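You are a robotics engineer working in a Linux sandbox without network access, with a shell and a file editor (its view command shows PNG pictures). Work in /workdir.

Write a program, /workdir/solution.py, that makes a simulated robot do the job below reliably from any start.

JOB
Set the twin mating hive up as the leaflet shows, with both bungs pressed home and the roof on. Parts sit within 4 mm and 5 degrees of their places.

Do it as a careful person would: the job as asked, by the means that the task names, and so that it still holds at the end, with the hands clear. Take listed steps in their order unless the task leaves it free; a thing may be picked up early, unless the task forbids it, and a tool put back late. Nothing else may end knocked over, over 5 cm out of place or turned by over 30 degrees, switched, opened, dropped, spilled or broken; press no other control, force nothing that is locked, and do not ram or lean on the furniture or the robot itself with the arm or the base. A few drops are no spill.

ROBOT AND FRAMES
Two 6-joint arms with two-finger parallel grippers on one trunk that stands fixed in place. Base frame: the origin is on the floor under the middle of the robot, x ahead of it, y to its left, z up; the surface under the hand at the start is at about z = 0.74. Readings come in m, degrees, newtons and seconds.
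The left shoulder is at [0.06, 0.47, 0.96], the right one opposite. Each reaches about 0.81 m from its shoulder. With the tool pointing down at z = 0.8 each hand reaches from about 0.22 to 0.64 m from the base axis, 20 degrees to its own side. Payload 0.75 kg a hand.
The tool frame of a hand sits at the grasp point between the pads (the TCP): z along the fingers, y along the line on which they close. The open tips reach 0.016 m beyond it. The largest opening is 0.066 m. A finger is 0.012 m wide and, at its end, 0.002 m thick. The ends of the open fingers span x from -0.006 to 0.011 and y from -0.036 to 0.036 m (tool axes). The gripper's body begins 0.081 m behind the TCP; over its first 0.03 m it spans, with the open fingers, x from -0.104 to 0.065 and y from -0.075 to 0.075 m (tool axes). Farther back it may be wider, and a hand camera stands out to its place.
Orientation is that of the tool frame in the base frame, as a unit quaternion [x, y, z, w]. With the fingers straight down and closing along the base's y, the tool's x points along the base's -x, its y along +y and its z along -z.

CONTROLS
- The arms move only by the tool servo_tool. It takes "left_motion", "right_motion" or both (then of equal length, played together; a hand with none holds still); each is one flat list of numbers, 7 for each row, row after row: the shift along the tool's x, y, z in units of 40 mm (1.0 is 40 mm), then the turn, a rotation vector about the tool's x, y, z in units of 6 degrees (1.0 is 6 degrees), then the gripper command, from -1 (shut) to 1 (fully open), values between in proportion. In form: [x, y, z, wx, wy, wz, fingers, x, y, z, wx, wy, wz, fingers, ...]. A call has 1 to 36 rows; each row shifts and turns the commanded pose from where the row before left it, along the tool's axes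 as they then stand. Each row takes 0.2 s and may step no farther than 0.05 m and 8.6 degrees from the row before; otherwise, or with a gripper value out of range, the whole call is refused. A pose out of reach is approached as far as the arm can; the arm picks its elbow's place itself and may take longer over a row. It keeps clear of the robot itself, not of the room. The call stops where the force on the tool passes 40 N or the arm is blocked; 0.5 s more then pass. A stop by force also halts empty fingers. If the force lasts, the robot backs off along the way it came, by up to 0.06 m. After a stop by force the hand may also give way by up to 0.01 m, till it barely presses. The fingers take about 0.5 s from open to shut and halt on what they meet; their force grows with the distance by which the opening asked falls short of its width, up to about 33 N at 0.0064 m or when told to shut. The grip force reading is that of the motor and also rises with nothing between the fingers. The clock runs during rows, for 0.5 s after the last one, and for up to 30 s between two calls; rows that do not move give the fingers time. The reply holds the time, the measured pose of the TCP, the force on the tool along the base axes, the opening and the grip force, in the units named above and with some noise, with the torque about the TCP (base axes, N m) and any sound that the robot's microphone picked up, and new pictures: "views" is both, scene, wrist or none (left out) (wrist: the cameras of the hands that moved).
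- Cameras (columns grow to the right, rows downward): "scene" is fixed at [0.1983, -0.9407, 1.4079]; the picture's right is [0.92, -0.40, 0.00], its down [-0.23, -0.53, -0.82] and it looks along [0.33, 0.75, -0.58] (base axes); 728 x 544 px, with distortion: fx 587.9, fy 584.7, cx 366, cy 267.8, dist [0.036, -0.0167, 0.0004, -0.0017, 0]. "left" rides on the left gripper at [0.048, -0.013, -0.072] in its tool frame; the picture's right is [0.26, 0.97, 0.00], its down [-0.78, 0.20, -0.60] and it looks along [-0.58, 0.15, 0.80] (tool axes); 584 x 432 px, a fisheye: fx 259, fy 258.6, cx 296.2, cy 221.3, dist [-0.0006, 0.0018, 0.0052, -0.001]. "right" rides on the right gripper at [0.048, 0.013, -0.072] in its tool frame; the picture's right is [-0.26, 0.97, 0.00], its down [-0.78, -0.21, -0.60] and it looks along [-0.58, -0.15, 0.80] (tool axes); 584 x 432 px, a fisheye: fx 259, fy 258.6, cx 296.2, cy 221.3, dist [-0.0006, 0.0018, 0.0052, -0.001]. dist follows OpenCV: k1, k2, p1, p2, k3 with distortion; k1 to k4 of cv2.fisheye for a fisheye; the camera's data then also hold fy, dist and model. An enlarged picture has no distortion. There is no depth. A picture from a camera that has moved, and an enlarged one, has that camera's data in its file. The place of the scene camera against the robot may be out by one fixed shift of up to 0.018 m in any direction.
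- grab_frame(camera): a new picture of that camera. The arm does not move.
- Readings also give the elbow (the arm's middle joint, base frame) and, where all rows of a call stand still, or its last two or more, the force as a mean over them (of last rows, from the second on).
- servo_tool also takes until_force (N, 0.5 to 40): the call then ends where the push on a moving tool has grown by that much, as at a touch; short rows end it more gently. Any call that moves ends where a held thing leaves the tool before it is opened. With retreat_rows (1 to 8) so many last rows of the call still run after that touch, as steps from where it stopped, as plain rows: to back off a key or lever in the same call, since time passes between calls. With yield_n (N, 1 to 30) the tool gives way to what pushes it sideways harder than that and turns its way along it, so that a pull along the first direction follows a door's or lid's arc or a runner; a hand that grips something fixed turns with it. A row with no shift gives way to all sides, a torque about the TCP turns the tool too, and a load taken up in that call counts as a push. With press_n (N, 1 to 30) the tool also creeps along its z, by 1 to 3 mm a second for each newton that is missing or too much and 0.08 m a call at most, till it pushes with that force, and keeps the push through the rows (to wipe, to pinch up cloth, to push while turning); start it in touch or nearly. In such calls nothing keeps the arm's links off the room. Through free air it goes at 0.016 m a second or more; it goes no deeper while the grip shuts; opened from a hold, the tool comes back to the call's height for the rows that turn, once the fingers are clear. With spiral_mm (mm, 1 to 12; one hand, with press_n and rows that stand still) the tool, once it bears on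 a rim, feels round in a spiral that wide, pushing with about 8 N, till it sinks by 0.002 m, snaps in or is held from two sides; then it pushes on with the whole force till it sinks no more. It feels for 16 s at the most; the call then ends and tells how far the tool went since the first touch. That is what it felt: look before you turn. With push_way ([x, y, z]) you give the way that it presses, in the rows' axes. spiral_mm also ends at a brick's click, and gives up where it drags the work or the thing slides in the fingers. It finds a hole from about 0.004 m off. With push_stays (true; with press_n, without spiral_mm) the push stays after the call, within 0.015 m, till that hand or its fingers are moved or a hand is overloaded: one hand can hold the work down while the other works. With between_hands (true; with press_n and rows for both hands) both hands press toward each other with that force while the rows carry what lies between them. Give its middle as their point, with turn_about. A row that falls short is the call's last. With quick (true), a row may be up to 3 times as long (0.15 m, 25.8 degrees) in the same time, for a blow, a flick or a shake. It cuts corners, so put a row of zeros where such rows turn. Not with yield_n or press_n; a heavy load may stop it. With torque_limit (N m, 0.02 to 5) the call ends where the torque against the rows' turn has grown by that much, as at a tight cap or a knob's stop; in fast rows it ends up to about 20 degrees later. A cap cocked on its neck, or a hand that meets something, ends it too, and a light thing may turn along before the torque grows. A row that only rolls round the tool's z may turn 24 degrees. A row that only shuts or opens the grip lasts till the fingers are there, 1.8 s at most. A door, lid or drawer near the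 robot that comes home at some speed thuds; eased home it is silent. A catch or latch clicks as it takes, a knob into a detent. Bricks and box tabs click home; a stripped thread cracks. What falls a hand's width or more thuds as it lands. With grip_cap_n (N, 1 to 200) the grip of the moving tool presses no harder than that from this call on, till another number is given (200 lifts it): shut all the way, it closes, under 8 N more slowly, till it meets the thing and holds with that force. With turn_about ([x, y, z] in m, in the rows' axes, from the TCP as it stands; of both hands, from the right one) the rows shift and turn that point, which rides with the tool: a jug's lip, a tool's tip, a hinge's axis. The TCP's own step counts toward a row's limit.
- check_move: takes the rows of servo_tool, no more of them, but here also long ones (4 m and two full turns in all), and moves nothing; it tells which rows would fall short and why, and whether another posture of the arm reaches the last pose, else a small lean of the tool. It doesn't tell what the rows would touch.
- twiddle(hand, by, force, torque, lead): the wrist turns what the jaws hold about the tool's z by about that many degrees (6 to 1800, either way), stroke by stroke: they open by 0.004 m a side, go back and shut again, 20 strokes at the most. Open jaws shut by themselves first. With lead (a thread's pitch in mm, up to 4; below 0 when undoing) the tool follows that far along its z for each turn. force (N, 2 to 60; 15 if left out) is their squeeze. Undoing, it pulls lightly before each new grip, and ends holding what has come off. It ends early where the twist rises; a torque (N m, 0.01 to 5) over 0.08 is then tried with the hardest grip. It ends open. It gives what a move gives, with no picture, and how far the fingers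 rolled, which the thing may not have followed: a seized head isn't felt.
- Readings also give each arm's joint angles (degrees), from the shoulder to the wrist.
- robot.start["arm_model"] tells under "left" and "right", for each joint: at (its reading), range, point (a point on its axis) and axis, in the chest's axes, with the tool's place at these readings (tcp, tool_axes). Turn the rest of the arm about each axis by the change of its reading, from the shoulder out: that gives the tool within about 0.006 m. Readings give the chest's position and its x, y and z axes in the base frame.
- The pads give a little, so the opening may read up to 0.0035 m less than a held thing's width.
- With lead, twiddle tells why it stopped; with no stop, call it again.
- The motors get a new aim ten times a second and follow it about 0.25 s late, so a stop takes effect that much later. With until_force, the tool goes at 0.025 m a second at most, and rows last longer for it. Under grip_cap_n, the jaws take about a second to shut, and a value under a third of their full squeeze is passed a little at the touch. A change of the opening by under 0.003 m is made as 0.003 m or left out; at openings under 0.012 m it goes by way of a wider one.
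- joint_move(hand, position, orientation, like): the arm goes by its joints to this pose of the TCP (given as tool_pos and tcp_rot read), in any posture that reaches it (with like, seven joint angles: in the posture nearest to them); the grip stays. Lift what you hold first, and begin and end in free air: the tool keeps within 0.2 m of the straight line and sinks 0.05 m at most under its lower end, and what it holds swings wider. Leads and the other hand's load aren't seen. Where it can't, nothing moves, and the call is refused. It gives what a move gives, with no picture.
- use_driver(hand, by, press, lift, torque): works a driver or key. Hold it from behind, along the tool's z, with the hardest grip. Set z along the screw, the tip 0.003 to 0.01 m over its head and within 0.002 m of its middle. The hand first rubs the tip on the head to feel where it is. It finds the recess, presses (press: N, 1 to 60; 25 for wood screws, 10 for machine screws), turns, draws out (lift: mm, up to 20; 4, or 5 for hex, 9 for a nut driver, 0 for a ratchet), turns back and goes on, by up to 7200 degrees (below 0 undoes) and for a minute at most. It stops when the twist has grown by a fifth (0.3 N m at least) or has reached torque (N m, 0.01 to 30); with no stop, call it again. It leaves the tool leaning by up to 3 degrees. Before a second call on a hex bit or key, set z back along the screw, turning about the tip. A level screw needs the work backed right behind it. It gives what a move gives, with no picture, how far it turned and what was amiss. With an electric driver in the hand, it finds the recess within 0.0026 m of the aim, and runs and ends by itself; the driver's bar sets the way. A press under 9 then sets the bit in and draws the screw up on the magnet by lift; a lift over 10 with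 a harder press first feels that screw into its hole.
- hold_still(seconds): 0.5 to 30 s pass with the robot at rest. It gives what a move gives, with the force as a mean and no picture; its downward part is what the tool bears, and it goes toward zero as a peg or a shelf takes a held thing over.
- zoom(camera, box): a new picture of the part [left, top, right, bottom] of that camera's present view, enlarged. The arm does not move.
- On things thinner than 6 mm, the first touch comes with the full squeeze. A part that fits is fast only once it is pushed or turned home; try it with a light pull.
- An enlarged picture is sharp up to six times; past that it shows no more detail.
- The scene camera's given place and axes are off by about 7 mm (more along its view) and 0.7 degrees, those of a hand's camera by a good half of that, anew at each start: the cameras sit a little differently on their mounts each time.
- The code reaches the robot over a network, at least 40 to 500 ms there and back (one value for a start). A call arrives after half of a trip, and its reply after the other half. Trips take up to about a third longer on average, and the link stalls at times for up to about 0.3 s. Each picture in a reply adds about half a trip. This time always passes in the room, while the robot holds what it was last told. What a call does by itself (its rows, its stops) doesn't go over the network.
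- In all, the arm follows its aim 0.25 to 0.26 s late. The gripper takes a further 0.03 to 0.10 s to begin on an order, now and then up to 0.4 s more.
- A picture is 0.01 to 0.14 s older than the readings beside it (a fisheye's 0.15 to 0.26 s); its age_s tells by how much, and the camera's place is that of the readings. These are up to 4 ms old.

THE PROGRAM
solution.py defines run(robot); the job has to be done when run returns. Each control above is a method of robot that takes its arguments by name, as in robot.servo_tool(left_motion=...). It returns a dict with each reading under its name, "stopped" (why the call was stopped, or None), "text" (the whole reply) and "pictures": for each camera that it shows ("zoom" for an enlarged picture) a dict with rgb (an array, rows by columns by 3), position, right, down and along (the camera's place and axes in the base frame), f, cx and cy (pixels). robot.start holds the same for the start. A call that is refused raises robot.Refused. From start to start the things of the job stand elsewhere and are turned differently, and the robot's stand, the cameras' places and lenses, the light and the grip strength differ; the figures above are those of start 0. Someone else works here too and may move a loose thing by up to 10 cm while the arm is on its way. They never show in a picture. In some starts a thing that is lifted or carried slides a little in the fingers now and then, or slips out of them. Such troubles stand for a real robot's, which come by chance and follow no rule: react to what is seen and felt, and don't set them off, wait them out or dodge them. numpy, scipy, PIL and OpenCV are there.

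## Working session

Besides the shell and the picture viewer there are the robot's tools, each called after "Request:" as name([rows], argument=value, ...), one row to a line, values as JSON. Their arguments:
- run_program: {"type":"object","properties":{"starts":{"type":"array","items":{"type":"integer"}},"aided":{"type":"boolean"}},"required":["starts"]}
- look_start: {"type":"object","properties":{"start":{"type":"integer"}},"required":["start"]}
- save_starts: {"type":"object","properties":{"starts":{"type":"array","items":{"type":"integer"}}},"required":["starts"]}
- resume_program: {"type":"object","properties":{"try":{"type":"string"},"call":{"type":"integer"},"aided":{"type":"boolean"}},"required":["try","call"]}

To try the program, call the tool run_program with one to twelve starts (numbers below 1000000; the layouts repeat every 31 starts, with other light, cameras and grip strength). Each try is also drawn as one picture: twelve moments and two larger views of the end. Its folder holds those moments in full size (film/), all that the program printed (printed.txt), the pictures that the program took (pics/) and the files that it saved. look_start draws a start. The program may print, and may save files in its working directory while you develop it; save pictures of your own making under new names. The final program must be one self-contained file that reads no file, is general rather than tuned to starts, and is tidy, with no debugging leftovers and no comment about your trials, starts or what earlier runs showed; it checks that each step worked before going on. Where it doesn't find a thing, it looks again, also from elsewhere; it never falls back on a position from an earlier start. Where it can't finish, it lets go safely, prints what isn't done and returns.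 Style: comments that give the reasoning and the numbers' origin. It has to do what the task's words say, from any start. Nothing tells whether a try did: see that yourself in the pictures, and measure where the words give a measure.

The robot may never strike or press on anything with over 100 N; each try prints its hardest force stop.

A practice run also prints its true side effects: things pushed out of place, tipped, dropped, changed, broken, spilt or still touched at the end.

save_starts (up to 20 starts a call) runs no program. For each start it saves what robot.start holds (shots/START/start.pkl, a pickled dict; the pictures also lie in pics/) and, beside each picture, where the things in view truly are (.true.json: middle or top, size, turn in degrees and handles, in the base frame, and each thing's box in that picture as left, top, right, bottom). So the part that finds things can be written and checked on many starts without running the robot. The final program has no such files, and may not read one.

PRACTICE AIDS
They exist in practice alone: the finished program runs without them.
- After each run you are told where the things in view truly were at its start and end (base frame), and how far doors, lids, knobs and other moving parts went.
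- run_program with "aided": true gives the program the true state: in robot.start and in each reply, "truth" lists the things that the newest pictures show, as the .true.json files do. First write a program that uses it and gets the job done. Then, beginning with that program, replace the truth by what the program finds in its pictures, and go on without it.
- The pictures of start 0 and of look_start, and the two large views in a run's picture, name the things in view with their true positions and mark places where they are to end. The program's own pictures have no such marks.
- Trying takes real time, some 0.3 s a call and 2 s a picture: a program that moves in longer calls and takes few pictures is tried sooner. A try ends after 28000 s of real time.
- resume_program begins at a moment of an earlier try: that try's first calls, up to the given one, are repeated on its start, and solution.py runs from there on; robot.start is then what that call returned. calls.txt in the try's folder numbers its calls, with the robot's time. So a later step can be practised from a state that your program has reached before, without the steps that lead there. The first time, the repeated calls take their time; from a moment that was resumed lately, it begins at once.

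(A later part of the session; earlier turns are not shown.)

```bash
cd /workdir && cat src/80_handling*
```

```text
# ---------------------------------------------------------------------------------------------
# Taking hold of things, putting them aside, and passing them from hand to hand.  Ways to do so
# are compared by a cost; an easy hold costs about 2.
# ---------------------------------------------------------------------------------------------

BACK_OFF = 0.05             # a hand comes and goes this far along its fingers
LINE_UP = 9 * MM            # the height of a hand is good to about 5 mm
SQUEEZE = 0.005             # the opening may read 3.5 mm less than a held thing's width, known to 1.5 mm
REGRASP, IN_THE_WAY = 16, 25        # putting a thing down to take it anew; putting another aside first
NO_ROOM = 60                        # taking a thing for which the hand reaches no free spot

Plan = collections.namedtuple("Plan", "cost hand name grip tool width")


def leaning(rng, count):
    """Random attitudes of a hand that points down, leaning towards its camera or away from it."""
    return pose(turn(2, rng.uniform(-np.pi, np.pi, count)) @ turn(1, np.pi - rng.uniform(0, 62 * DEG, count))
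                @ turn(2, rng.choice((0, np.pi), count) + rng.normal(size=count) * 12 * DEG))


class Handler(Seeker):
    def __init__(self, robot):
        super().__init__(robot)
        self.grips = {kind: Grips(kind, self.shapes[kind], self.robot_shapes) for kind in PINCHES}
        self.tried, self.keep_clear, self.misses = [], [], collections.Counter()

    # ---- rating holds ----

    def loose(self, *without):
        """The things that could be put aside."""
        return [name for name in self.around(*without) if kind_of(name) in RESTS and name not in self.seated]

    def reach_cost(self, hand, *tools, leeway=0.0):
        """The strain of passing through several stacks of tool poses, one after the other."""
        angles = np.array([solve(stack, hand) for stack in tools])
        swing = abs(angles - angles[0]).max((0, -1))
        return strain(angles, leeway).max(0) + np.where(swing < 60 * DEG, (swing / (40 * DEG)) ** 2, np.inf)

    def rooms_for(self, tools, opening, names):
        """The hand's least clearances from the bench and from some things, on its way to these poses."""
        probes, solids = self.hand_probes(opening), self.solids(names)
        return np.min([clearances(tools @ shift(z=-back), probes, solids) for back in (0, 0.02, BACK_OFF)], axis=0)

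    def opening_for(self, tool, width, names, leeways):
        """The fingers open as far as leaves equal room inside and outside of them."""
        openings = np.minimum(width + np.array(leeways) * MM, FULL_OPENING)
        return max(openings, key=lambda opening: min(self.rooms_for(tool, opening, names).min(), (opening - width) / 2))

    def rate(self, hand, tools, openings, lift, names, loose=(), leeway=0.0):
        """The cost of each tool pose among some things, and of the straight way up from there."""
        cost = self.reach_cost(hand, tools, shift(z=lift) @ tools, tools @ shift(z=-BACK_OFF), leeway=leeway)
        openings = np.broadcast_to(openings, cost.shape)
        movable = np.array([[name in loose] for name in ("bench", *names, "mount")])
        for opening in np.unique(openings[np.isfinite(cost)]):
            some = np.flatnonzero(np.isfinite(cost) & (openings == opening))
            rooms = self.rooms_for(tools[some], opening, names)
            tight, barred = (np.maximum(6 * MM - rooms, 0) / (4 * MM)) ** 2, np.where(movable, IN_THE_WAY, np.inf)
            cost[some] += np.where(rooms > np.where(movable, MM, -2 * MM), tight, barred).sum(0)
        # The hand's camera sees most from above.
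        return cost + 0.5 * (1 - tools[:, 2, 0]) + 0.7 * (1 + tools[:, 2, 2])

    def depth_in_rack(self, name):
        """How far the foot of a thing in the rack lies below the top of its rails; 0 for any other thing."""
        if "rack" not in self.things or self.apart(name, "rack") > -0.005:
            return 0
        return max(self.corners("rack")[:, 2].max() - self.corners(name)[:, 2].min(), 0)

    def room_past_rails(self, tools, probes):
        """The least clearance from the rack on the way straight up from each of some poses."""
        rises = pose(p=np.outer(np.arange(0, 0.11, 0.01), UP))
        return clearances(rises[:, None] @ tools, probes, self.solids(["rack"]))[1].min(0)

    def lift_for(self, name):
        """How far a thing has to rise to be free of all round it."""
        lifts = np.array([0.025, 0.04, 0.06, 0.08, 0.1, 0.12])
        lifts = lifts[lifts >= min(self.depth_in_rack(name), lifts[-1])]
        probes = self.load_probes(name, np.eye(4))
        room = clearance(pose(p=np.outer(lifts, UP)) @ self.pose(name), probes, self.solids(self.around(name)))
        return lifts[np.argmax(room > min(0.012, room.max() - MM))]

    def plan_taking(self, name, values=None, loose=()):
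        """The best way to take a thing; values tell for each hand what each hold costs from then on."""
        grips, M, lift, plans = self.grips[kind_of(name)], self.pose(name), self.lift_for(name), []
        for hand in HANDS:
            cost = grips.costs + (0 if values is None else values[hand])
            some = np.flatnonzero(np.isfinite(cost))
            openings = grips.widths[some] + 0.01
            cost[some] += self.rate(hand, M @ grips.tools[some], openings, lift, self.around(name), loose)
            if self.depth_in_rack(name):
                # The hand must neither reach under a rail nor shut on one.
                some = np.flatnonzero(np.isfinite(cost))
                room = self.room_past_rails(M @ grips.tools[some], self.hand_probes(0))
                cost[some] += np.where(room > 4 * MM, (np.maximum(0.02 - room, 0) / (8 * MM)) ** 2, np.inf)
            # A hold that was used on this thing before has not done the job.
            for plan in self.tried:
                if (plan.hand, plan.name) == (hand, name):
                    distance, angle = gap(plan.tool, grips.tools)
                    cost += 3 * np.exp(-distance / 0.03 - angle / (30 * DEG))
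            best = np.argmin(cost)
            plans.append(Plan(cost[best], hand, name, best, grips.tools[best], grips.widths[best]))
        return min(plans, key=lambda plan: plan.cost)

    def in_the_way(self, tool, opening, loose):
        """The loose things that a hand would touch on its way to a pose; that way is noted to be kept clear."""
        points = apply(np.array([tool, tool @ shift(z=-BACK_OFF)]), self.hand_probes(opening)[:, :3]).reshape(-1, 3)
        blockers = [name for name, room in zip(loose, self.rooms_for(tool, opening, loose)[1:]) if room <= MM]
        if blockers:
            self.keep_clear.append(footprint(points[points[:, 2] < points[:, 2].min() + 0.09]))
        return blockers

    def pick_up(self, plan, pinned=()):
        """Takes a thing as planned, or else the first thing that has to be put aside for that."""
        if not np.isfinite(plan.cost):
            return self.draw_out(plan.name)
        pinned = (*pinned, plan.name)
        blockers = self.in_the_way(self.pose(plan.name) @ plan.tool, plan.width + 0.01, self.loose(*pinned))
        if blockers and plan.cost >= IN_THE_WAY:
            self.pick_up_any(blockers, pinned)
        else:
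            self.take(plan)

    def pick_up_any(self, names, pinned=()):
        self.pick_up(min((self.plan_clearing(name, pinned) for name in names), key=lambda plan: plan.cost), pinned)

    # ---- one hand ----

    def inspect(self, hand, name, *more):
        """Looks through the hand's camera at a thing, and at others if they show."""
        seen = self.look(hand, [*more, name])
        if seen.get("hive") is False and self.look("scene", ["hive"], self.corners("hive"))["hive"]:
            seen["hive"] = None
        self.miss_none(seen)
        return seen

    def miss_none(self, seen):
        gone = [name for name in seen if seen[name] is False and name not in FIXTURES]
        for name in set(gone) & set(self.around()):
            self.lose(name)
        if gone:
            raise Trouble(f"the {gone[0]} is not where it was")

    def neighbours(self, name):
        """What may have been moved into the way, or helps to tell where the hand is."""
        return [other for other in self.unseated() if other != name and self.apart(name, other) < 0.1]

    def reach_for(self, hand, name, tool, width):
        """Brings the open fingers round a thing, correcting by what the hand's camera shows."""
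        def aim(back=0.0):
            return self.pose(name) @ tool @ shift(z=-back)

        def room():
            return self.rooms_for(aim(), self.arms[hand].opening, self.around(name)).min()

        self.set_opening(hand, self.opening_for(aim(), width, self.around(name), (26, 20, 15, 10)))
        self.travel(hand, aim(BACK_OFF))
        aim_before, room_before = aim(), room()
        self.inspect(hand, name, *self.neighbours(name))
        if gap(aim_before, aim())[0] > 0.02:
            raise Trouble(f"the {name} has moved")
        if room() < min(room_before, 0) - 4 * MM:
            raise Trouble(f"something has come too near the {name}")
        self.glide(hand, aim(0.02))
        self.inspect(hand, name)
        self.settle(hand, aim(0.02), 2 * MM)
        self.glide(hand, aim(), CREEP)
        if np.linalg.norm(self.miss(hand, aim())[0]) < 0.012:
            self.settle(hand, aim(), 1.8 * MM, CREEP, tries=3, height=2 * MM)
        if np.linalg.norm(self.miss(hand, aim())[0]) > 6.5 * MM:
            raise Trouble(f"the {hand} hand does not get round the {name}")

    def grip(self, hand, name, grip):
        """Shuts the fingers on a thing; it then lies centred between them and flat against their pads."""
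        arm, grips = self.arms[hand], self.grips[kind_of(name)]
        tool, width = grips.tools[grip], grips.widths[grip]
        self.set_opening(hand, 0)
        if not max(width - SQUEEZE, MM) < arm.opening < width + 3 * MM:
            raise Trouble(f"the {hand} hand missed the {name}")
        about = pose(p=PINCH)
        off = difference(about, inverse(self.pose(hand)) @ self.pose(name) @ tool @ about) * [1, 0, 1, 0, 1, 0]
        held = about @ motion(off) @ inverse(about) @ inverse(tool)
        own = adjoint(inverse(held) @ about)
        self.add(name, hand, held, own @ spread([1.5, 0.5, 1.5], [2, 2.5, 2]) @ own.T, self.nodes[name].shape)
        self.nodes[name].play = own @ spread([3, 0.3, 3], [1.5, 5, 1.5]) @ own.T
        arm.load, arm.width, arm.attempts = name, width, 0

    def take(self, plan):
        hand = plan.hand
        self.tried.append(plan)
        origin = plan.name, self.pose(plan.name), self.shoot("scene")
        self.reach_for(hand, plan.name, plan.tool, plan.width)
        try:
            self.grip(hand, plan.name, plan.grip)
        except Trouble:
            # The thing is sought anew; if that does not help, it is being seen wrongly.
            self.misses[plan.name] += 1
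            self.lose(plan.name, mistaken=self.misses[plan.name] % 2 == 0)
            raise
        self.origin = origin
        self.lift_out(hand)
        self.check_load(hand)
        if kind_of(plan.name) == "bung":
            self.check_way_up(hand, plan.name)

    def check_way_up(self, hand, name):
        """A bung has the same outline upside down, but then the edges of its stem show: half of all its edges."""
        node, picture, cap = self.nodes[name], self.shoot(hand), shift(z=12.5 * MM)
        held, count = node.local, self.match(picture, name).count
        node.local = held @ cap @ pose(turn(0, np.pi)) @ inverse(cap)
        match = self.match(picture, name, FREE_PLAY)
        if match.count < 1.3 * count or match.support < 0.67:
            node.local = held

    def under_rail(self, name, poses):
        """How far a thing in the rack reaches under a rail; the rails lie from 56 to 68 mm off the rack's middle."""
        across = abs(apply(inverse(self.pose("rack")) @ poses, self.nodes[name].shape.hull)[..., 0])
        return np.minimum(across.max(-1) - 56 * MM, 68 * MM - across.min(-1))

    def lift_out(self, hand):
        """Lifts a held thing free of all round it."""
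        name, probes = self.arms[hand].load, self.surroundings(hand)[0]
        if self.depth_in_rack(name) > 0.05 and self.room_past_rails(self.pose(hand)[None], probes) < -2 * MM:
            self.clear_rails(hand, name)
        self.nudge(hand, self.lift_for(name) * UP)

    def clear_rails(self, hand, name):
        """Shifts and turns a thing that fell into the rack from under the rails, as far as this hold allows."""
        self.nudge(hand, 0.012 * UP)
        self.check_load(hand)
        about, spreads = pose(p=self.middle(name)), (0.025, 0.025, 30 * DEG)
        moves = self.rng.normal(size=(5000, 3))
        x, y, yaw = np.multiply.outer(np.linspace(0.2, 1, 5), moves * spreads).transpose(2, 0, 1)
        ways = about @ standing(x, y, 0, yaw) @ inverse(about) @ self.pose(hand)
        costs = np.interp(self.under_rail(name, ways[-1] @ self.nodes[name].local) / MM, (-8, 0, 60), (0, 24, 54))
        costs += np.linalg.norm(moves, axis=1) + self.reach_cost(hand, ways[-1], shift(z=0.12) @ ways[-1])
        # Testing the way takes long, so the worse ends are only sampled.
        some = np.argsort(costs)[np.unique(np.geomspace(1, 2500, 900).astype(int))]
        rooms = np.minimum(clearance(ways[:, some], *self.surroundings(hand)).min(0),
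                           self.room_past_rails(ways[-1, some], self.hand_probes(self.arms[hand].width)))
        best = some[np.argmin(costs[some] + (np.maximum(6 * MM - rooms, 0) / (1.5 * MM)) ** 2)]
        self.settle(hand, ways[-1, best], 2 * MM, CREEP, apply(inverse(self.pose(hand)), self.middle(name)))
        self.check_load(hand)
        if self.under_rail(name, self.pose(name)) > 0:
            self.press(hand, 2, rows=10)
            self.let_go(hand)
            raise Trouble(f"the {name} is caught in the rack")

    def holds(self, hand):
        arm = self.arms[hand]
        return arm.opening > max(arm.width - SQUEEZE, MM)

    def check_load(self, hand):
        if not self.holds(hand):
            raise Trouble(f"the {self.arms[hand].load} slipped out of the {hand} hand")
        self.inspect(hand, self.arms[hand].load)

    def withdraw(self, hand, opening):
        """Opens the fingers and draws them back along themselves.  If they are caught, they go back and open wider."""
        for wider in (0, 0.008, 0.016):
            self.set_opening(hand, opening + wider)
            start = self.pose(hand)
            self.glide(hand, start @ shift(z=-0.02), CREEP)
            if self.arms[hand].force[2] > CAUGHT or self.miss(hand, start)[0][2] > 0.008:
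                break
            self.glide(hand, start, afresh=True)
        else:
            raise Trouble(f"the {hand} hand does not come free")
        self.glide(hand, self.pose(hand) @ shift(z=0.02 - BACK_OFF), afresh=True)
        self.anchor(hand)

    def let_go(self, hand, parent=None, leeways=(16, 12, 8, 5)):
        arm = self.arms[hand]
        name, arm.load = arm.load, None
        self.attach(name, parent)
        self.loosen(name, spread(1.5, 1.5))
        self.nodes[name].play = FREE_PLAY
        self.level(name)
        self.withdraw(hand, self.opening_for(self.pose(hand), arm.width, self.around(name), leeways))

    # ---- with a fingertip ----

    def touch_down(self, hand, name, tool):
        """Sets the shut fingers down on a thing, at a pose in its frame."""
        self.rest(OTHER_HAND[hand])
        self.set_opening(hand, 0)
        self.travel(hand, shift(z=0.025) @ self.pose(name) @ tool)
        self.inspect(hand, name)
        self.settle(hand, shift(z=LINE_UP) @ self.pose(name) @ tool, 2 * MM, point=FINGERTIP)
        self.glide(hand, self.pose(name) @ tool, CREEP, FINGERTIP)
        self.press(hand, 2, rows=10)

    def stroke_starts(self, name, ways):
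        """For each way to draw a thing: a spot for a fingertip, on its top or behind it as a rake, and its cost."""
        rng, shape, M, eye = self.rng, self.nodes[name].shape, self.pose(name), self.middle(name) + UP
        behind = (shape.radius + 0.03) * rng.uniform(size=(len(ways), 1)) ** 2 - 5 * MM
        aside = rng.normal(size=(len(ways), 1)) * shape.radius / 3
        rays = aside * np.cross(UP, ways) - behind * ways - UP
        nearness, faces = shape.cast(apply(inverse(M), eye), rays @ M[:3, :3])
        spots = eye + rays / np.where(nearness > 0, nearness, 1 / (eye[2] - TABLE_Z))[:, None]
        # The thing stays upright while the finger's push, with its friction, points well inside its foot.
        hull = apply(M, shape.hull)
        foot = footprint(hull[hull[:, 2] < hull[:, 2].min() + 3 * MM])
        aims = np.stack([spots, spots + (spots[:, 2:] - hull[:, 2].min()) * ways], 1)
        tipping = np.maximum(0.01 + ground_gap(foot, footprint(aims[:, :, None])).max(1), 0) / MM
        on_top = np.where(shape.normals[faces] @ M[2, :3] > 0.8, tipping + rng.uniform(0, 6), np.inf)
        # A rake has to come down behind the thing, and to meet it near its middle.
        outside = ground_gap(self.footprint(name), footprint(spots[:, None])) > 0
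        raking = np.where(outside, (4 * aside[:, 0] / shape.radius) ** 2, np.inf)
        return spots, np.where(nearness > 0, on_top, raking)

    def draw_out(self, name):
        """Draws a thing that no hand can take over the bench by a fingertip: nearer, and into the open."""
        others, plans = self.around(name), []
        pulls = np.multiply.outer((0.03, 0.05, 0.08), COMPASS).reshape(-1, 3)
        swept = np.maximum(self.footprint(name) + pulls @ COMPASS.T, self.footprint(name))
        rooms = np.min([self.bench_gap(swept)] + [ground_gap(swept, self.footprint(other)) for other in others], axis=0)
        brink = self.bench_gap(swept) < min(0.03, self.bench_gap(self.footprint(name)) - MM)
        for hand in HANDS:
            far = np.linalg.norm((self.middle(name) + pulls - shoulder(hand))[:, :2], axis=1)
            worth = np.clip(0.02 - rooms, 0, 0.04) / 0.005 + far / 0.01 + np.where(brink, np.inf, 0)
            ways = self.rng.choice(np.argsort(worth)[:len(pulls) // 4], 40000)
            spots, cost = self.stroke_starts(name, unit(pulls[ways]))
            tools = pose(p=spots + 7 * MM * UP) @ leaning(self.rng, len(spots)) @ pose(p=-FINGERTIP)
            cost += worth[ways] + self.rate(hand, tools, 0, 0.02, self.around(), [name])
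            best = np.argsort(cost)[:1000]
            tools, some = tools[best], pulls[ways[best]]
            cost = cost[best] + sum(self.rate(hand, pose(p=way) @ tools, 0, 0.02, others) for way in (some / 2, some))
            plans.append((cost.min(), hand, tools[np.argmin(cost)], some[np.argmin(cost)]))
        cost, hand, tool, pull = min(plans, key=lambda plan: plan[0])
        if not np.isfinite(cost):
            raise Trouble(f"no hand can get at the {name}")
        self.touch_down(hand, name, inverse(self.pose(name)) @ tool)
        self.press(hand, 2, sway=np.outer(np.linspace(0, 1, 20), pull))
        self.nudge(hand, 0.05 * UP)
        self.set_opening(hand, FULL_OPENING)
        self.lose(name)
        self.discover(hand)

    # ---- putting things down ----

    def bench_gap(self, prints):
        """How far footprints stay inside the bench's edges."""
        low, high = self.bench_span()
        return (np.r_[high, -low] - prints[..., ::len(COMPASS) // 4]).min(-1)

    def free_spots(self, name, count=9000):
        """Poses at which a thing can be left, and their costs."""
        kind, shape, rng = kind_of(name), self.nodes[name].shape, self.rng
        others, cells = self.around(name), BENCH_GRID[self.bench_seen]
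        zones = np.array([self.footprint(other) for other in others] + [zone - 0.008 for zone in self.keep_clear])
        room = ground_gap(footprint(cells[:, None])[:, None], zones).min(1)
        cells = cells[(room > np.sort(shape.high - shape.low)[1] / 2) & (from_shoulders(cells) < 0.68)]
        R = turn(2, rng.uniform(-np.pi, np.pi, count)) @ turn(0, rng.choice(RESTS.get(kind, (-90, 90)), count) * DEG)
        spots = np.zeros((0, 4, 4))
        if len(cells):
            spots = lying(shape, R, *(rng.choice(cells, count) - R @ shape.centre).T[:2])
        prints = footprint(apply(spots, shape.hull))
        gaps = np.min([self.bench_gap(prints) + 0.015] + [ground_gap(prints, zone) for zone in zones], axis=0)
        cells = np.rint((apply(spots, shape.samples)[..., :2] - BENCH_GRID[0, 0, :2]) / 0.01).astype(int)
        bare = self.bench_seen[tuple(np.clip(cells, 0, np.array(self.bench_seen.shape) - 1).T)].mean(0)
        good = (gaps > 0.012) & (bare > 0.7)
        spots, costs = spots[good], (np.maximum(0.05 - gaps[good], 0) / 0.016) ** 2
        # One cover also lies well on the battens of the other.
        for other in self.loose(name):
            if kind == kind_of(other) == "cover" and self.pose(other)[2, 3] < TABLE_Z + 3 * MM:
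                stacked = self.pose(other) @ standing(0, 0, shape.high[2], np.arange(24) * 15 * DEG)
                prints = footprint(apply(stacked, shape.hull))
                gaps = np.min([ground_gap(prints, zone) for zone in np.delete(zones, others.index(other), 0)], axis=0)
                stacked = stacked[gaps > 0.005]
                spots, costs = np.vstack([spots, stacked]), np.r_[costs, np.full(len(stacked), 5.0)]
        return spots, costs + np.linalg.norm(spots[:, :2, 3] - self.pose(name)[:2, 3], axis=1) / 0.2

    def plan_clearing(self, name, pinned=()):
        """The best way to take a thing that is only to be put aside."""
        grips, (spots, costs) = self.grips[kind_of(name)], self.free_spots(name)
        some = self.rng.permutation(len(spots))[:300]
        poses = spots[some, None] @ grips.tools
        return self.plan_taking(name, {hand: (strain(solve(poses, hand)) + costs[some, None]).min(0, initial=NO_ROOM)
                                       for hand in HANDS}, self.loose(name, *pinned))

    def choose_spot(self, hand, values):
        """The free spot within the hand's reach from which the thing is best taken again."""
        name = self.arms[hand].load
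        grips, (spots, costs) = self.grips[kind_of(name)], self.free_spots(name)
        # A thing that was taken from a higher place may have to drop the last bit, as the hand meets the bench first.
        held, opening = inverse(self.nodes[name].local), self.arms[hand].width + 0.01
        drops = np.clip(-clearance(spots @ held, self.hand_probes(opening), []), 0, 0.025)
        spots[:, 2, 3] += drops
        costs += drops / (3 * MM) + self.rate(hand, spots @ held, opening, 0.04, self.around())
        order = np.argsort(costs)[:min(400, np.isfinite(costs).sum())]
        spots, costs = spots[order], costs[order]
        if not len(spots):
            raise Trouble(f"there is no room to put the {name} down")
        # First by the arms' reach alone, then exactly for the best few.
        later = np.full(len(spots), 100.0)
        for tilt, taker in itertools.product(np.unique(spots[:, 2, 1].round(1)), HANDS):
            some = np.flatnonzero(spots[:, 2, 1].round(1) == tilt)
            value = grips.costs + (0 if values is None else values[taker])
            holds = np.flatnonzero(grips.off_bench(spots[some[0]]) & np.isfinite(value))
            holds = holds[np.argsort(value[holds] + self.rng.uniform(0, 4, len(holds)))[:120]]
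            cost = strain(solve(spots[some, None] @ grips.tools[holds], taker)) + value[holds]
            later[some] = np.minimum(later[some], cost.min(1, initial=np.inf))

        def total(index):
            with self.imagining({name: spots[index]}):
                return costs[index] + min(self.plan_taking(name, values).cost, 100)

        return spots[min(np.argsort(costs + later)[:5], key=total)]

    def put_down(self, hand, values=None):
        name = self.arms[hand].load
        spot = self.choose_spot(hand, values)

        def aim(height):
            return shift(z=height) @ spot @ inverse(self.nodes[name].local)

        self.rest(OTHER_HAND[hand])
        self.travel(hand, aim(0.04))
        self.inspect(hand, name, *self.neighbours(name))
        self.glide(hand, aim(0.012))
        self.settle(hand, aim(0.012), 4 * MM, tries=2)
        self.glide(hand, aim(0.002), CREEP)
        self.press(hand, 2)
        self.let_go(hand)
        self.inspect(hand, name)

    def put_down_blind(self, hand):
        """Puts down a thing of which it is not known how it lies in the fingers."""
        name = self.arms[hand].load
        tool = self.choose_spot(hand, None) @ inverse(self.nodes[name].local)
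        self.travel(hand, shift(z=self.nodes[name].shape.radius) @ tool)
        self.press(hand, 2, rows=30)
        self.let_go(hand, leeways=(30,))
        self.lose(name)

    # ---- two hands ----

    def meeting(self, giver, held, tool):
        """Where in the air a thing is best passed on, and the cost; held and tool are the two holds."""
        count, taker = 4000, OTHER_HAND[giver]
        places = self.rng.uniform((0.26, -0.16, 0.98), (0.42, 0.16, 1.08), (count, 3))
        given = pose(Rotation.random(count, self.rng).as_matrix(), places)
        M = given @ inverse(held)
        tools = {giver: given, taker: M @ tool}
        cost = sum(self.reach_cost(hand, stack, stack @ shift(z=-BACK_OFF)) + abs(solve(stack, hand)[:, 3:]).sum(1) / 6
                   for hand, stack in tools.items())
        # Each wrist stays on its own side and over the thing, and the thing hangs as upright as it can.
        left, right = (apply(tools[hand], -HAND_LENGTH * UP) for hand in HANDS)
        apart = (left[:, 1] - right[:, 1] > 0.24) & (np.minimum(left, right)[:, 2] > 0.98)
        cost += 1 - M[:, 2, 2] + np.where(apart, 0, np.inf)
        return M[np.argmin(cost)], cost.min()

    def passing_costs(self, giver, values):
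        """The cost of handing a thing over, for each hold of the taker's."""
        arm = self.arms[giver]
        grips, held = self.grips[kind_of(arm.load)], inverse(self.nodes[arm.load].local)
        (room,) = grips.beside(held[None], np.array([arm.width]))
        return values[OTHER_HAND[giver]] + grips.costs + passing_cost(room)

    def pass_on(self, giver, costs):
        taker, arm = OTHER_HAND[giver], self.arms[giver]
        name = arm.load
        grips, held = self.grips[kind_of(name)], inverse(self.nodes[name].local)
        plans = [(*self.meeting(giver, held, grips.tools[grip]), grip) for grip in np.argsort(costs)[:25]]
        M, cost, grip = min(plans, key=lambda plan: plan[1] + costs[plan[2]])
        if not np.isfinite(cost + costs[grip]):
            raise Trouble(f"the {name} cannot be handed over")
        self.rest(taker)
        self.travel(giver, M @ held)
        self.check_load(giver)
        self.reach_for(taker, name, grips.tools[grip], grips.widths[grip])
        self.grip(taker, name, grip)
        arm.load = None
        self.withdraw(giver, arm.width + 0.016)
        self.check_load(taker)
        self.rest(giver)
```

```bash
cd /workdir/dev && ./hl 040_start2 | cut -c1-2500; echo; ./hl 040_start8 | cut -c1-3500; ls ../runs/040_start2/cp ../runs/040_start8/cp | tr '\n' ' '; cat run_drop.py; cat ../src/90_job.py
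```

```text
040_start2 ?bung2 #39R:cover1 set OK. #68R:cover2 set ~ OK. #101R:bung1 pass #117L:bung1 putdown #142R:bung2 pass #156L:bung2 putdown #184R:bung1 pass #198L:bung1 set ~ OK. touch <snap> OK. #259R:bung2 putdown [#270 there is no room to put bung 2 down] putdown [#273 there is no room to put bung 2 down] putdown [#276 there is no room to put bung 2 down] putdown [#279 there is no room to put bung 2 down] putdown [#282 there is no room to put bung 2 down] putdown [#285 there is no room to put bung 2 down] putdown [#288 there is no room to put bung 2 down] putdown [#291 there is no room to put bung 2 down] putdown [#294 there is no room to put bung 2 down] putdown [#297 there is no room to put bung 2 down] putdown [#300 there is no room to put bung 2 down] putdown [#303 there is no room to put bung 2 down] putdown END real 1315 cpu 81 MEM 548.176

040_start8 ?slide1 ?slide2 ?bung1 ?bung2 #59R:cover2 putdown [#72 roof is not where it was] putdown [#77 R arm row 20 (R): held thing L tool; commanded] seek ?roof #94L:cover1 putdown #115R:hive haul #150L:frame4 set [#162 L arm stopped: injected drop] seek ?frame4 #182L:frame3 set <thud> [#194 L arm stopped: injected drop] seek ?frame3 #210L:frame2 set <thud> [#223 L arm stopped: injected drop] seek ?frame2 #239L:frame2 set OK. #273L:frame1 set <thud> [#284 L arm stopped: injected drop] seek ?frame1 #299L:frame1 set [#310 L arm row 15 (L): held thing L tool; commande] seek ?frame1 ?frame1 #333R:frame1 pass #346L:frame1 set OK. #379L:frame3 set OK. #409L:frame4 pass <thud> [#422 L arm row 5 (L): held thing L tool; commanded] seek ?frame4 #441R:frame4 pass #452L:frame4 putdown <thud> END real 1991 cpu 281 MEM 357.344
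../runs/040_start2/cp: 114.pkl 130.pkl 139.pkl 153.pkl 171.pkl 180.pkl 196.pkl 212.pkl 234.pkl 236.pkl 253.pkl 255.pkl 270.pkl 273.pkl 276.pkl 279.pkl 282.pkl 285.pkl 288.pkl 291.pkl 294.pkl 297.pkl 300.pkl 303.pkl 31.pkl 34.pkl 37.pkl 49.pkl 62.pkl 64.pkl 78.pkl 94.pkl 96.pkl  ../runs/040_start8/cp: 103.pkl 113.pkl 145.pkl 148.pkl 160.pkl 166.pkl 172.pkl 178.pkl 192.pkl 198.pkl 204.pkl 207.pkl 221.pkl 227.pkl 233.pkl 236.pkl 253.pkl 268.pkl 270.pkl 282.pkl 288.pkl 293.pkl 296.pkl 309.pkl 314.pkl 320.pkl 325.pkl 330.pkl 34.pkl 344.pkl 359.pkl 373.pkl 375.pkl 388.pkl 39.pkl 404.pkl 406.pkl 420.pkl 426.pkl 431.pkl 437.pkl 44.pkl 450.pkl 465.pkl 48.pkl 55.pkl 69.pkl 75.pkl 81.pkl 88.pkl 91.pkl """practice: lets chosen parts fall during the first carry, to try the recovery"""
import os;os.environ['OMP_NUM_THREADS']='1'
import sys;sys.path.insert(0,'/workdir/dev')
from sol import *
from hooks import *
import sol,resource,json
class Dropper(Recorder):
    armed=None
    def servo_tool(s,**k):
        call=Recorder.__getattr__(s,'servo_tool')
        if s.armed and s.armed[0]+'_motion' in k:
            h,n,w=s.armed;rows=np.array(k[h+'_motion']).reshape(-1,7)
            if len(rows)>n+4:
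                s.armed=None;rows=rows[:n+4].copy();rows[n:,6]=min(1,2*(w+.008)/.066-1)
                call(**{h+'_motion':rows.ravel().tolist()});r=dict(call(**{h+'_motion':[0,0,0,0,0,0,-1]*3}))
                log(f'DROPPED #{s.n} row {n}');r['stopped']='injected drop';return r
        return call(**k)
def PICK(truth,n):
    h=next(t for t in truth if t['name']=='twin mating hive');return int(abs(h['yaw']-85)<1.5 or abs(h['yaw']+95)<1.5)
def run(robot):
    rng=np.random.default_rng(int(abs(robot.start['left_tool_pos'][0])*1e4+abs(robot.start['right_tool_pos'][1])*1e4))
    C=json.load(open('/workdir/dev/drop.json'));C=C[0] if robot.start['truth'] is None else C[PICK(robot.start['truth'],len(C))];log('CONFIG',C)
    for k in C.get('skip',()):sol.SEATS.pop(k)
    install();install2();install3();R=Dropper(robot);done=set()
    take=sol.Handler.take
    def t(s,plan):
        take(s,plan)
        if kind_of(plan.name) in C['drop'] and plan.name not in done:
            done.add(plan.name);R.armed=plan.hand,int(rng.integers(0,C.get('rows',7))),plan.width
    sol.Handler.take=t
    deliver,state=sol.Fitter.deliver,{}
    def d(s,hand):
        name=s.arms[hand].load
        if C.get('flip') and kind_of(name)=='bung':
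            if name not in state:
                cap=shift(z=.0125);s.nodes[name].local=s.nodes[name].local@cap@pose(turn(0,np.pi))@inverse(cap);state[name]=hand;log('FLIPPED',name)
            elif state[name] not in(hand,None):
                state[name]=None;return s.put_down(hand)
        return deliver(s,hand)
    sol.Fitter.deliver=d
    way=sol.Handler.check_way_up
    def wu(s,hand,name):
        a=s.nodes[name].local;way(s,hand,name);log('WAYUP',name,a is not s.nodes[name].local,[(round(m.support,2),m.count) for m in s._m[-2:]])
    sol.Handler.check_way_up=wu
    step=sol.Builder.step
    def st(s):
        if time.time()-T0>C.get('limit',1900):checkpoint(s,'limit');return False
        if C.get('nosite'):s.sited=True
        if s.next_kind()==C.get('until','-') and not s.unchecked:return False
        if C.get('halt') and done and not R.armed and not s.needed() and not s.unconfirmed:checkpoint(s,'halt');return False
        return step(s)
    sol.Builder.step=st
    sol.run(R);log('END real %.0f cpu %.0f MEM'%(time.time()-T0,time.process_time()),resource.getrusage(0).ru_maxrss/1e3)


# ---------------------------------------------------------------------------------------------
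# The job.  Each step is chosen afresh from what is believed, so after any trouble the program
# only has to get its hands clear and its belief right again.
# ---------------------------------------------------------------------------------------------

PATIENCE = 40           # steps without a part more in its seat
# Before these parts hide them, and at the end, the parts that may have shifted since are looked at again.
AUDITS = {"cover": ("feeder", "frame"), "roof": ("cover", "bung"), None: ("slide", "roof")}


class Builder(Siter):
    def __init__(self, robot):
        super().__init__(robot)
        self.sited, self.audits = False, dict(AUDITS)
        # A plan that finds no choice at all ends in one of the last two.
        self.mishaps = Trouble, robot.Refused, ValueError, LookupError

    def next_kind(self):
        return next((kind for kind in SEATS if self.free_seats(kind)), None)

    def needed(self):
        return [name for name in self.missing if name not in (*ROUGH, "slide stand")]

    def step(self):
        """Does the next thing that is to be done; False once there is none."""
        holder, needed = next((hand for hand in HANDS if self.arms[hand].load), None), self.needed()
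        unpressed = [name for name in self.seated
                     if kind_of(name) == "bung" and name not in self.snapped and self.presses[name] < PRESSES]
        if needed and not (holder and "hive" in self.things):
            self.seek(needed)
            if self.needed():
                raise Trouble(f"the {self.needed()[0]} is nowhere to be seen")
        elif holder and self.sited and kind_of(self.arms[holder].load) == self.next_kind():
            self.deliver(holder)
        elif holder:
            self.put_down(holder)
        elif self.unconfirmed:
            self.confirm(next(iter(self.unconfirmed)))
        elif self.unchecked:
            self.check_seat(self.unchecked[0])
        elif unpressed:
            self.press_home(unpressed[0])
        elif self.next_kind() in self.audits:
            self.rest_both()
            self.audit(self.audits.pop(self.next_kind()))
        elif self.next_kind():
            self.keep_clear, self.origin, self.change = [], None, None
            self.rest_both()
            self.review([name for name in self.unseated() if name not in FIXTURES])
            if not self.needed():
                self.sited = self.fetch(self.next_kind()) if self.sited else not self.move_hive()
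        else:
            return False
        return True

    def refit(self, hand):
        """Finds a thing again that has turned or slid between the fingers."""
        name = self.arms[hand].load
        node, picture, about = self.nodes[name], self.shoot(hand), pose(p=PINCH)
        held, guesses = node.local, []
        for angle in sorted(np.arange(-100, 101, 20) * DEG, key=abs):
            node.local = about @ pose(turn(1, angle)) @ inverse(about) @ held
            match = self.match(picture, name, 6 * node.play)
            if match.count >= 25 and match.support > SURE:
                guesses.append((match.score - 0.2 * abs(angle), match))
        node.local = held
        if guesses:
            match = max(guesses, key=lambda guess: guess[0])[1]
            node.local = self.nodes[f"{hand} camera"].local @ match.seen
            self.loosen(name, 4 * node.play)
            self.absorb(name, match)
        return bool(guesses)

    def recover(self):
        """Gets the hands clear of everything, and finds out what they still hold."""
        self.note(self.robot.hold_still(seconds=0.6))
        for hand, arm in sorted(self.arms.items(), key=lambda item: item[1].load is not None):
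            with contextlib.suppress(*self.mishaps):
                if arm.load and not self.holds(hand):
                    name, arm.load = arm.load, None
                    self.attach(name, None)
                    self.lose(name)
                if arm.load == "hive":
                    self.let_go(hand)
                elif arm.load:
                    known = self.look(hand, [arm.load])[arm.load] is not False or self.refit(hand)
                    if "hive" in self.things:
                        self.lift_out(hand)
                    else:
                        self.nudge(hand, RIM * MM * UP)
                    if not known:
                        self.put_down_blind(hand)
                elif not self.at_rest(hand):
                    self.withdraw(hand, max(arm.opening + 0.01, FULL_OPENING * (arm.fingers + 1) / 2))

    def work(self):
        """Goes on step by step until the job is done or stops getting on; returns what was last amiss."""
        best, idle, amiss = 0, 0, None
        while idle < PATIENCE:
            try:
                if not self.step():
                    return None
            except self.mishaps as trouble:
                amiss, idle = str(trouble), idle + 2
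                self.recover()
            best, idle = max(best, len(self.seated)), 0 if len(self.seated) > best else idle + 1
        return amiss or "the work did not get on"

    def finish(self):
        """Leaves nothing in the hands and the hands clear."""
        for hand, arm in self.arms.items():
            with contextlib.suppress(*self.mishaps):
                if arm.load:
                    self.put_down(hand)
            # Failing that, the thing is set down on whatever is under it.
            with contextlib.suppress(*self.mishaps):
                if arm.load:
                    for _ in range(4):
                        self.press(hand, 2, rows=30)
                    self.let_go(hand)
            with contextlib.suppress(*self.mishaps):
                self.rest(hand)


def run(robot):
    builder = Builder(robot)
    builder.survey()
    amiss = builder.work()
    builder.finish()
    if amiss:
        left = [kind for kind in SEATS if not builder.all_seated(kind)]
        print(f"Not done: {amiss}.  Still to be set: {', '.join(left) or 'nothing'}.")
    for name in builder.seated:
        if kind_of(name) == "bung" and name not in builder.snapped:
            print(f"Not sure: {name} was not heard to snap home.")
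```

```bash
cd /workdir/dev && ./seg 040_start2 245 266 | cut -c1-220 | head -50; echo ------; ./seg 040_start8 440 480 | cut -c1-220 | tail -50
```

```text
      #245 moved(-0.8 -0.7 0.3) F(-1 0 3)
    press(np.float64(27.740281250955796),) swayFalse
  NOTE #246 heard: snap
      #246 moved(-1.9 -2.1 -3.0) F(8 8 26)
   nudge right (6 8 23)
    glide #247 miss(-5.2 -7.5 -23.0) 2.7 F(-7 -5 22)
    glide #248 miss(-4.8 -6.6 -22.6) 3.3 F(-6 -6 6)
    glide #249 miss(-3.2 -0.6 -18.7) 1.6 F(-2 -1 -0)
    glide #250 miss(-1.0 0.3 -14.1) 1.1 F(5 4 -2)
    glide #251 miss(0.5 -0.4 0.4) 0.3 F(6 5 -2)
   nudge right (0 0 30)
    glide #252 miss(-0.1 -1.3 -3.1) 0.5 F(0 0 -3)
CHECKPOINT 253 step  real 1080 cpu 68
  (before check off(-0.0 0.0 0.9)(0.4 -0.7 0.0) sd(0.4 0
   track #254 right hive True s0.65/0.80 n217 s0.68/0.81 n224 s0.67/0.79 n227 d (2.9 -3.8 0.8) (-0.4 -0.4 -0.9)
   track #254 right cover 2 True s0.85/1.65 n450 d (-1.8 1.4 0.0) (0.1 0.1 0.6)
   vote #254 right bung 1 1 s0.94/1.79 n65 s0.98/2.36 n63 s0.97/2.35 n63
   track #255 scene hive True s0.80/1.31 n158 s0.80/1.31 n158 d (-0.0 -0.1 0.0) (-0.0 0.0 0.0)
   track #255 scene cover 2 True s0.93/1.86 n450 d (-0.1 0.0 0.0) (-0.0 0.1 -0.1)
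   vote #255 scene bung 1 0 s0.93/1.86 n450 s1.00/0.99 n15
   track #255 right bung 1 True s0.94/1.79 n65 d (0.5 0.7 -0.3) (0.1 -0.0 -0.1)
 CHECK #255 bung 1 off(-0.7 0.4 -0.2)(0.1 0.0 0.0) sd(0.3 0.3 0.6)(0.5 0.5 0.8) TRUE (-1 -2 1)t0
CHECKPOINT 255 step  real 1085 cpu 69
  travel #257 right miss(4.5 -2.8 -3.4) 1.1 q(-126 17 88 4 59 -1) F(-2 -4 -1) w50.0
   track #258 scene roof True s0.96/2.14 n410 d (-0.0 -0.0 -0.0) (-0.0 -0.0 -0.0)
   track #258 scene hive True s0.48/-0.27 n423 s0.62/0.58 n450 s0.62/0.59 n450 d (3.4 -5.1 0.0) (-0.0 0.0 -2.3)
   track #258 scene frame 1 True s0.78/1.06 n81 s0.77/0.99 n81 d (0.0 0.0 -0.0) (0.0 -0.0 0.0)
   track #258 scene frame 2 True s0.68/0.65 n73 s0.70/0.73 n73 d (0.0 0.0 -0.0) (0.0 -0.0 -0.0)
   track #258 scene frame 3 True s0.74/0.99 n77 s0.73/0.93 n78 d (0.0 -0.0 -0.0) (0.0 0.0 -0.0)
   track #258 scene frame 4 True s0.66/0.31 n76 s0.61/0.20 n77 d (-0.0 0.0 -0.0) (0.0 0.0 -0.0)
   track #258 scene feeder 1 True s0.75/1.16 n187 s0.74/1.15 n187 d (-0.0 -0.0 0.0) (0.0 -0.0 0.0)
   track #258 scene divider True s1.00/1.95 n75 d (-0.0 -0.0 -0.0) (0.0 0.0 -0.0)
   track #258 scene slide 1 True s0.57/0.44 n80 s0.64/0.68 n73 d (-0.1 -0.0 0.1) (-0.1 0.2 -0.4)
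   track #258 scene slide 2 True s0.62/0.59 n68 s0.62/0.60 n68 d (-0.0 -0.0 -0.0) (0.0 0.0 -0.1)
   track #258 scene bung 2 True s0.71/0.60 n35 s0.73/0.66 n33 d (0.1 0.0 -0.0) (-0.0 -0.0 0.2)
   track #258 scene feeder 2 True s0.83/1.02 n96 s0.84/1.05 n96 d (0.0 -0.0 -0.0) (0.0 -0.0 0.0)
REACH #259 right bung 2 pinch(-0 0 14) w35 tilt30 err(-1 -4 -1) tilt0/180
  travel #262 right miss(-4.0 2.1 4.8) 0.4 q(53 42 81 24 30 143) F(-4 -4 1) w54.8
   track #263 right hive True s0.99/2.56 n86 d (-0.7 0.8 0.3) (0.1 0.0 0.0)
   track #263 right feeder 1 True s0.86/1.56 n194 d (1.1 0.5 0.9) (-0.3 0.1 0.0)
   track #263 right bung 2 True s0.69/0.26 n106 s0.71/0.96 n111 d (-3.0 -5.0 -0.9) (0.0 0.0 1.0)
    glide #264 miss(-0.5 0.1 0.5) 0.4 F(-4 -4 1)
   track #265 right bung 2 True s1.00/1.98 n110 d (-0.6 -0.5 -1.4) (-0.1 0.0 -0.0)
    glide #266 miss(0.4 -0.8 0.3) 0.1 F(-3 -5 2)
------
   track #440 scene slide 2 True s0.69/0.87 n70 s0.71/0.81 n75 d (0.0 -0.0 0.0) (-0.0 -0.0 0.0)
   track #440 scene bung 2 True s0.76/0.94 n41 s0.71/0.85 n38 d (-0.0 -0.0 -0.0) (0.0 0.0 -0.0)
   track #440 scene roof True s0.93/2.26 n237 d (0.0 -0.0 0.0) (-0.0 0.0 0.0)
   track #440 scene cover 2 True s0.78/1.18 n364 s0.77/1.15 n364 d (0.0 0.0 -0.0) (-0.0 0.0 0.0)
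   track #440 scene frame 4 True s0.77/1.05 n213 s0.69/0.80 n249 d (-0.3 0.1 -0.2) (0.1 0.1 0.1)
REACH #441 right frame 4 pinch(-49 0 55) w18 tilt30 err(-4 -4 -2) yaw-0 tilt180/180
  travel #443 right miss(-2.3 -1.7 4.7) 0.5 q(27 36 88 5 85 13) F(-4 -2 0) w43.8
   track #444 right slide stand True s0.53/-0.31 n450 s0.52/-0.31 n450 s0.53/-0.26 n450 d (0.3 -0.7 0.4) (-0.7 -0.0 0.0)
   track #444 right slide 1 True s0.89/2.05 n277 d (0.4 -0.3 -0.8) (0.2 0.1 0.1)
   track #444 right roof True s0.36/-0.64 n190 s0.52/-0.14 n285 s0.56/-0.24 n299 d (-0.8 2.2 1.0) (-0.1 -0.1 -0.1)
   track #444 right frame 4 True s0.93/2.09 n393 d (-0.0 -0.6 -0.1) (-0.5 -0.0 0.2)
    glide #445 miss(0.8 0.4 1.3) 0.2 F(0 -0 2)
   track #446 right frame 4 True s0.98/2.27 n357 d (0.1 0.0 -0.2) (-0.1 -0.1 0.1)
    glide #447 miss(-0.3 -0.6 -0.9) 0.4 F(0 0 2)
 GRIP #448 frame 4 q(28 38 95 6 75 12) F(-0 0 3) w16.8
   nudge right (0 0 25)
    glide #449 miss(-0.1 0.0 0.0) 0.3 F(1 0 -2)
   track #450 right frame 4 True s0.99/2.25 n281 d (0.2 0.5 -0.1) (0.2 -0.3 0.3)
CHECKPOINT 450 step  real 1848 cpu 277
PASS from right
  travel #451 right miss(0.4 -1.6 6.6) 0.4 q(49 42 76 90 83 -103) F(-4 -4 1) w16.8
   track #452 right frame 4 True s0.70/0.46 n280 s0.69/0.49 n278 d (-0.0 -0.1 0.1) (-0.0 0.1 0.1)
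REACH #452 left frame 4 pinch(0 0 87) w22 tilt33 err(-2 -3 0) yaw-1 tilt62/62
  travel #454 left miss(-0.8 0.7 9.1) 0.5 q(-63 -17 120 -7 44 -16) F(1 0 2) w47.9
   track #455 left hive True s0.87/1.65 n450 d (-1.1 0.2 -0.4) (0.1 0.1 -0.1)
   track #455 left frame 4 True s1.00/2.23 n201 d (-0.5 1.0 -0.7) (-0.1 0.1 0.2)
    glide #456 miss(0.3 0.5 -0.6) 0.1 F(1 0 2)
   track #457 left frame 4 True s1.00/2.24 n252 d (-0.3 -0.1 0.1) (0.0 0.1 0.0)
    glide #458 miss(-0.6 0.9 -1.3) 0.4 F(-1 3 0)
 GRIP #459 frame 4 q(-64 -8 121 -7 34 -16) F(-2 5 -0) w20.8
    glide #461 miss(-0.9 1.2 0.1) 0.1 F(5 6 -3)
    glide #462 miss(-0.1 0.8 0.5) 0.1 F(5 5 -2)
   track #463 left frame 4 True s0.93/1.68 n287 d (0.5 0.8 -0.2) (0.5 -0.1 0.1)
  travel #465 right miss(0.4 -0.9 8.9) 0.5 q(-88 -22 109 -3 61 2) F(1 -4 2) w33.8
CHECKPOINT 465 limit
PUTDOWN left frame 4
    press(2,) swayFalse
      #466 moved(0.0 -1.4 -39.4) F(0 -0 2) off(2.7 -105.7 105.9)(40.1 -52.4 -64.7)
    press(2,) swayFalse
      #467 moved(-0.0 -0.9 -42.3) F(-0 0 2) off(3.5 -106.4 63.7)(40.0 -52.6 -64.8) s
    press(2,) swayFalse
      #468 moved(-0.2 -0.2 -38.7) F(-1 -0 2) off(3.5 -106.6 24.9)(40.0 -52.6 -64.8) s
    press(2,) swayFalse
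      #469 moved(0.6 -1.7 -20.3) F(-0 -1 3) off(5.6 -106.9 5.0)(40.4 -53.0 -64.7) sd
 LETGO #469 q(-64 10 132 -52 5 30) F(-0 -1 3) w20.8
  NOTE #470 heard: thud
    glide #471 miss(1.7 0.2 -0.0) 0.2 F(1 -4 -3)
    glide #472 miss(0.6 0.0 -0.4) 0.1 F(1 -3 -3)
  travel #473 left miss(-2.9 -1.2 13.7) 0.6 q(46 -20 108 -0 62 -0) F(2 2 2) w26.8
END real 1991 cpu 281 MEM 357.344
```

```bash
cd /workdir && grep -n "RESTS" src/*.py | cut -c1-170; grep -n -A14 "def level" src/*.py | cut -c1-150; grep -n -A8 "def lying" src/*.py | cut -c1-150; grep -n -A6 "def off_bench" src/*.py | cut -c1-150; cat dev/ed.py
```

```text
src/35_grips.py:128:RESTS = {"feeder": (0,), "slide": (-90, 64), "cover": (0,), "bung": (0,), "roof": (0,)}
src/64_looking.py:117:        if kind_of(name) in RESTS:
src/80_handling.py:33:        return [name for name in self.around(*without) if kind_of(name) in RESTS and name not in self.seated]
src/80_handling.py:354:        R = turn(2, rng.uniform(-np.pi, np.pi, count)) @ turn(0, rng.choice(RESTS.get(kind, (-90, 90)), count) * DEG)
src/85_fitting.py:67:        for tilt in RESTS.get(kind_of(name), ()):
src/88_siting.py:26:        if kind in RESTS:
src/62_search.py:19:def level_spread(M, along_mm, up_mm, tip_deg, yaw_deg):
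src/62_search.py-20-    """A covariance in a thing's own axes from spreads along and across the bench."""
src/62_search.py-21-    R = np.kron(np.eye(2), M[:3, :3])
src/62_search.py-22-    return R.T @ spread([along_mm, along_mm, up_mm], [tip_deg, tip_deg, yaw_deg]) @ R
src/62_search.py-23-
src/62_search.py-24-
src/62_search.py-25-class Change:
src/62_search.py-26-    """What the scene camera's whole view, before a thing was taken and after it fell, tells of its place."""
src/62_search.py-27-
src/62_search.py-28-    def __init__(self, world, picture, last, name, former, before):
src/62_search.py-29-        self.kind, self.picture, self.view = kind_of(name), picture, world.pose("scene camera")
src/62_search.py-30-        self.shape, pixels = world.shapes[self.kind], np.stack(np.meshgrid(*map(np.arange, picture.size * 1.0)), -1)
src/62_search.py-31-        bodies = [(self.shape, former)] + [(world.nodes[other].shape, world.pose(other)) for other in world.things]
src/62_search.py-32-        depth, body = (values.reshape(pixels.shape[:2])
src/62_search.py-33-                       for values in trace(bodies, self.view, picture.rays(pixels.reshape(-1, 2)))[:2])
--
src/64_looking.py:88:    def level(self, name):
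src/64_looking.py-89-        """A thing that stands upright on the bench, or in its stand, has that one's height and hardly a tilt."""
src/64_looking.py-90-        (M, H), stands = self.relative(name, None), STANDS.get(kind_of(name))
src/64_looking.py-91-        height = TABLE_Z + (stands[0].local[2, 3] if stands else 0)
src/64_looking.py-92-        if M[2, 2] > 0.98 and M[2, 3] < height + 0.012 and not self.in_hive(name):
src/64_looking.py-93-            flat = standing(M[0, 3], M[1, 3], height, yaw_of(M))
src/64_looking.py-94-            self.update(H[2:5], difference(M, flat)[2:5], spread(0.3, 2 if stands else 0.1)[2:5, 2:5])
src/64_looking.py-95-            self.nodes[name].play = LEVEL_PLAY
src/64_looking.py-96-
src/64_looking.py-97-    def enter(self, name, match):
src/64_looking.py-98-        """Takes a thing that was found into the belief."""
src/64_looking.py-99-        M, tumbled = match.found, self.missing[name][1]
src/64_looking.py-100-        if kind_of(name) in SEATS:
src/64_looking.py-101-            self.unconfirmed[name] = self.missing[name], match.view
src/64_looking.py-102-        if tumbled:
src/35_grips.py:131:def lying(shape, R, x=0.0, y=0.0):
src/35_grips.py-132-    """The pose(s) of a thing that touches the bench in an attitude."""
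src/35_grips.py-133-    return pose(R, np.stack(np.broadcast_arrays(x, y, TABLE_Z - (R[..., 2, :] @ shape.hull.T).min(-1)), -1))
src/35_grips.py-134-
src/35_grips.py-135-
src/35_grips.py-136-def likenesses(kind):
src/35_grips.py-137-    """The turns after which a thing looks the same."""
src/35_grips.py-138-    count = {"slide": 1, "hive": 1, "bung": 24}.get(kind, 2)
src/35_grips.py-139-    return standing(0, 0, 0, np.arange(count) * 2 * np.pi / count)
--
src/60_world.py:137:    def lying_odds(self, shape, M):
src/60_world.py-138-        """A thing mostly lies steady on the bench, and else touches another; any other pose gets 0."""
src/60_world.py-139-        others = [(self.nodes[name].shape, inverse(self.pose(name)) @ M) for name in self.things]
src/60_world.py-140-        if any(np.mean(other.distance(apply(seen, shape.samples)) < -2 * MM) > 0.15 for other, seen in others):
src/60_world.py-141-            return 0
src/60_world.py-142-        steady = (shape.rests[:, 2] @ M[2, :3]).max() > np.cos(12 * DEG)
src/60_world.py-143-        if steady and abs(apply(M, shape.hull)[:, 2].min() - TABLE_Z) < 0.01:
src/60_world.py-144-            return 1.4
src/60_world.py-145-        return int(any(other.distance(apply(seen, shape.probes)).min() < 8 * MM for other, seen in others))
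src/35_grips.py:79:    def off_bench(self, M):
src/35_grips.py-80-        """Which holds keep the hand off the bench while the thing lies at M."""
src/35_grips.py-81-        return clearance(M @ self.tools, self.probes, []) > 2 * MM
src/35_grips.py-82-
src/35_grips.py-83-    def beside(self, tools, widths):
src/35_grips.py-84-        """For other holds of the same thing: the room between a hand there and one at each of these holds."""
src/35_grips.py-85-        def balls(tools, widths):
def sub(f,a,b):
    f=f if f.endswith('.py') else f+'.py'
    f='/workdir/src/'+f if '/' not in f else f
    s=open(f).read();assert s.count(a)==1,(f,s.count(a),a);open(f,'w').write(s.replace(a,b))
def between(f,a,b,new):
    f=f if f.endswith('.py') else f+'.py'
    f='/workdir/src/'+f if '/' not in f else f
    s=open(f).read();i=s.index(a);j=s.index(b,i+1) if b else len(s);open(f,'w').write(s[:i]+new+s[j:])
```

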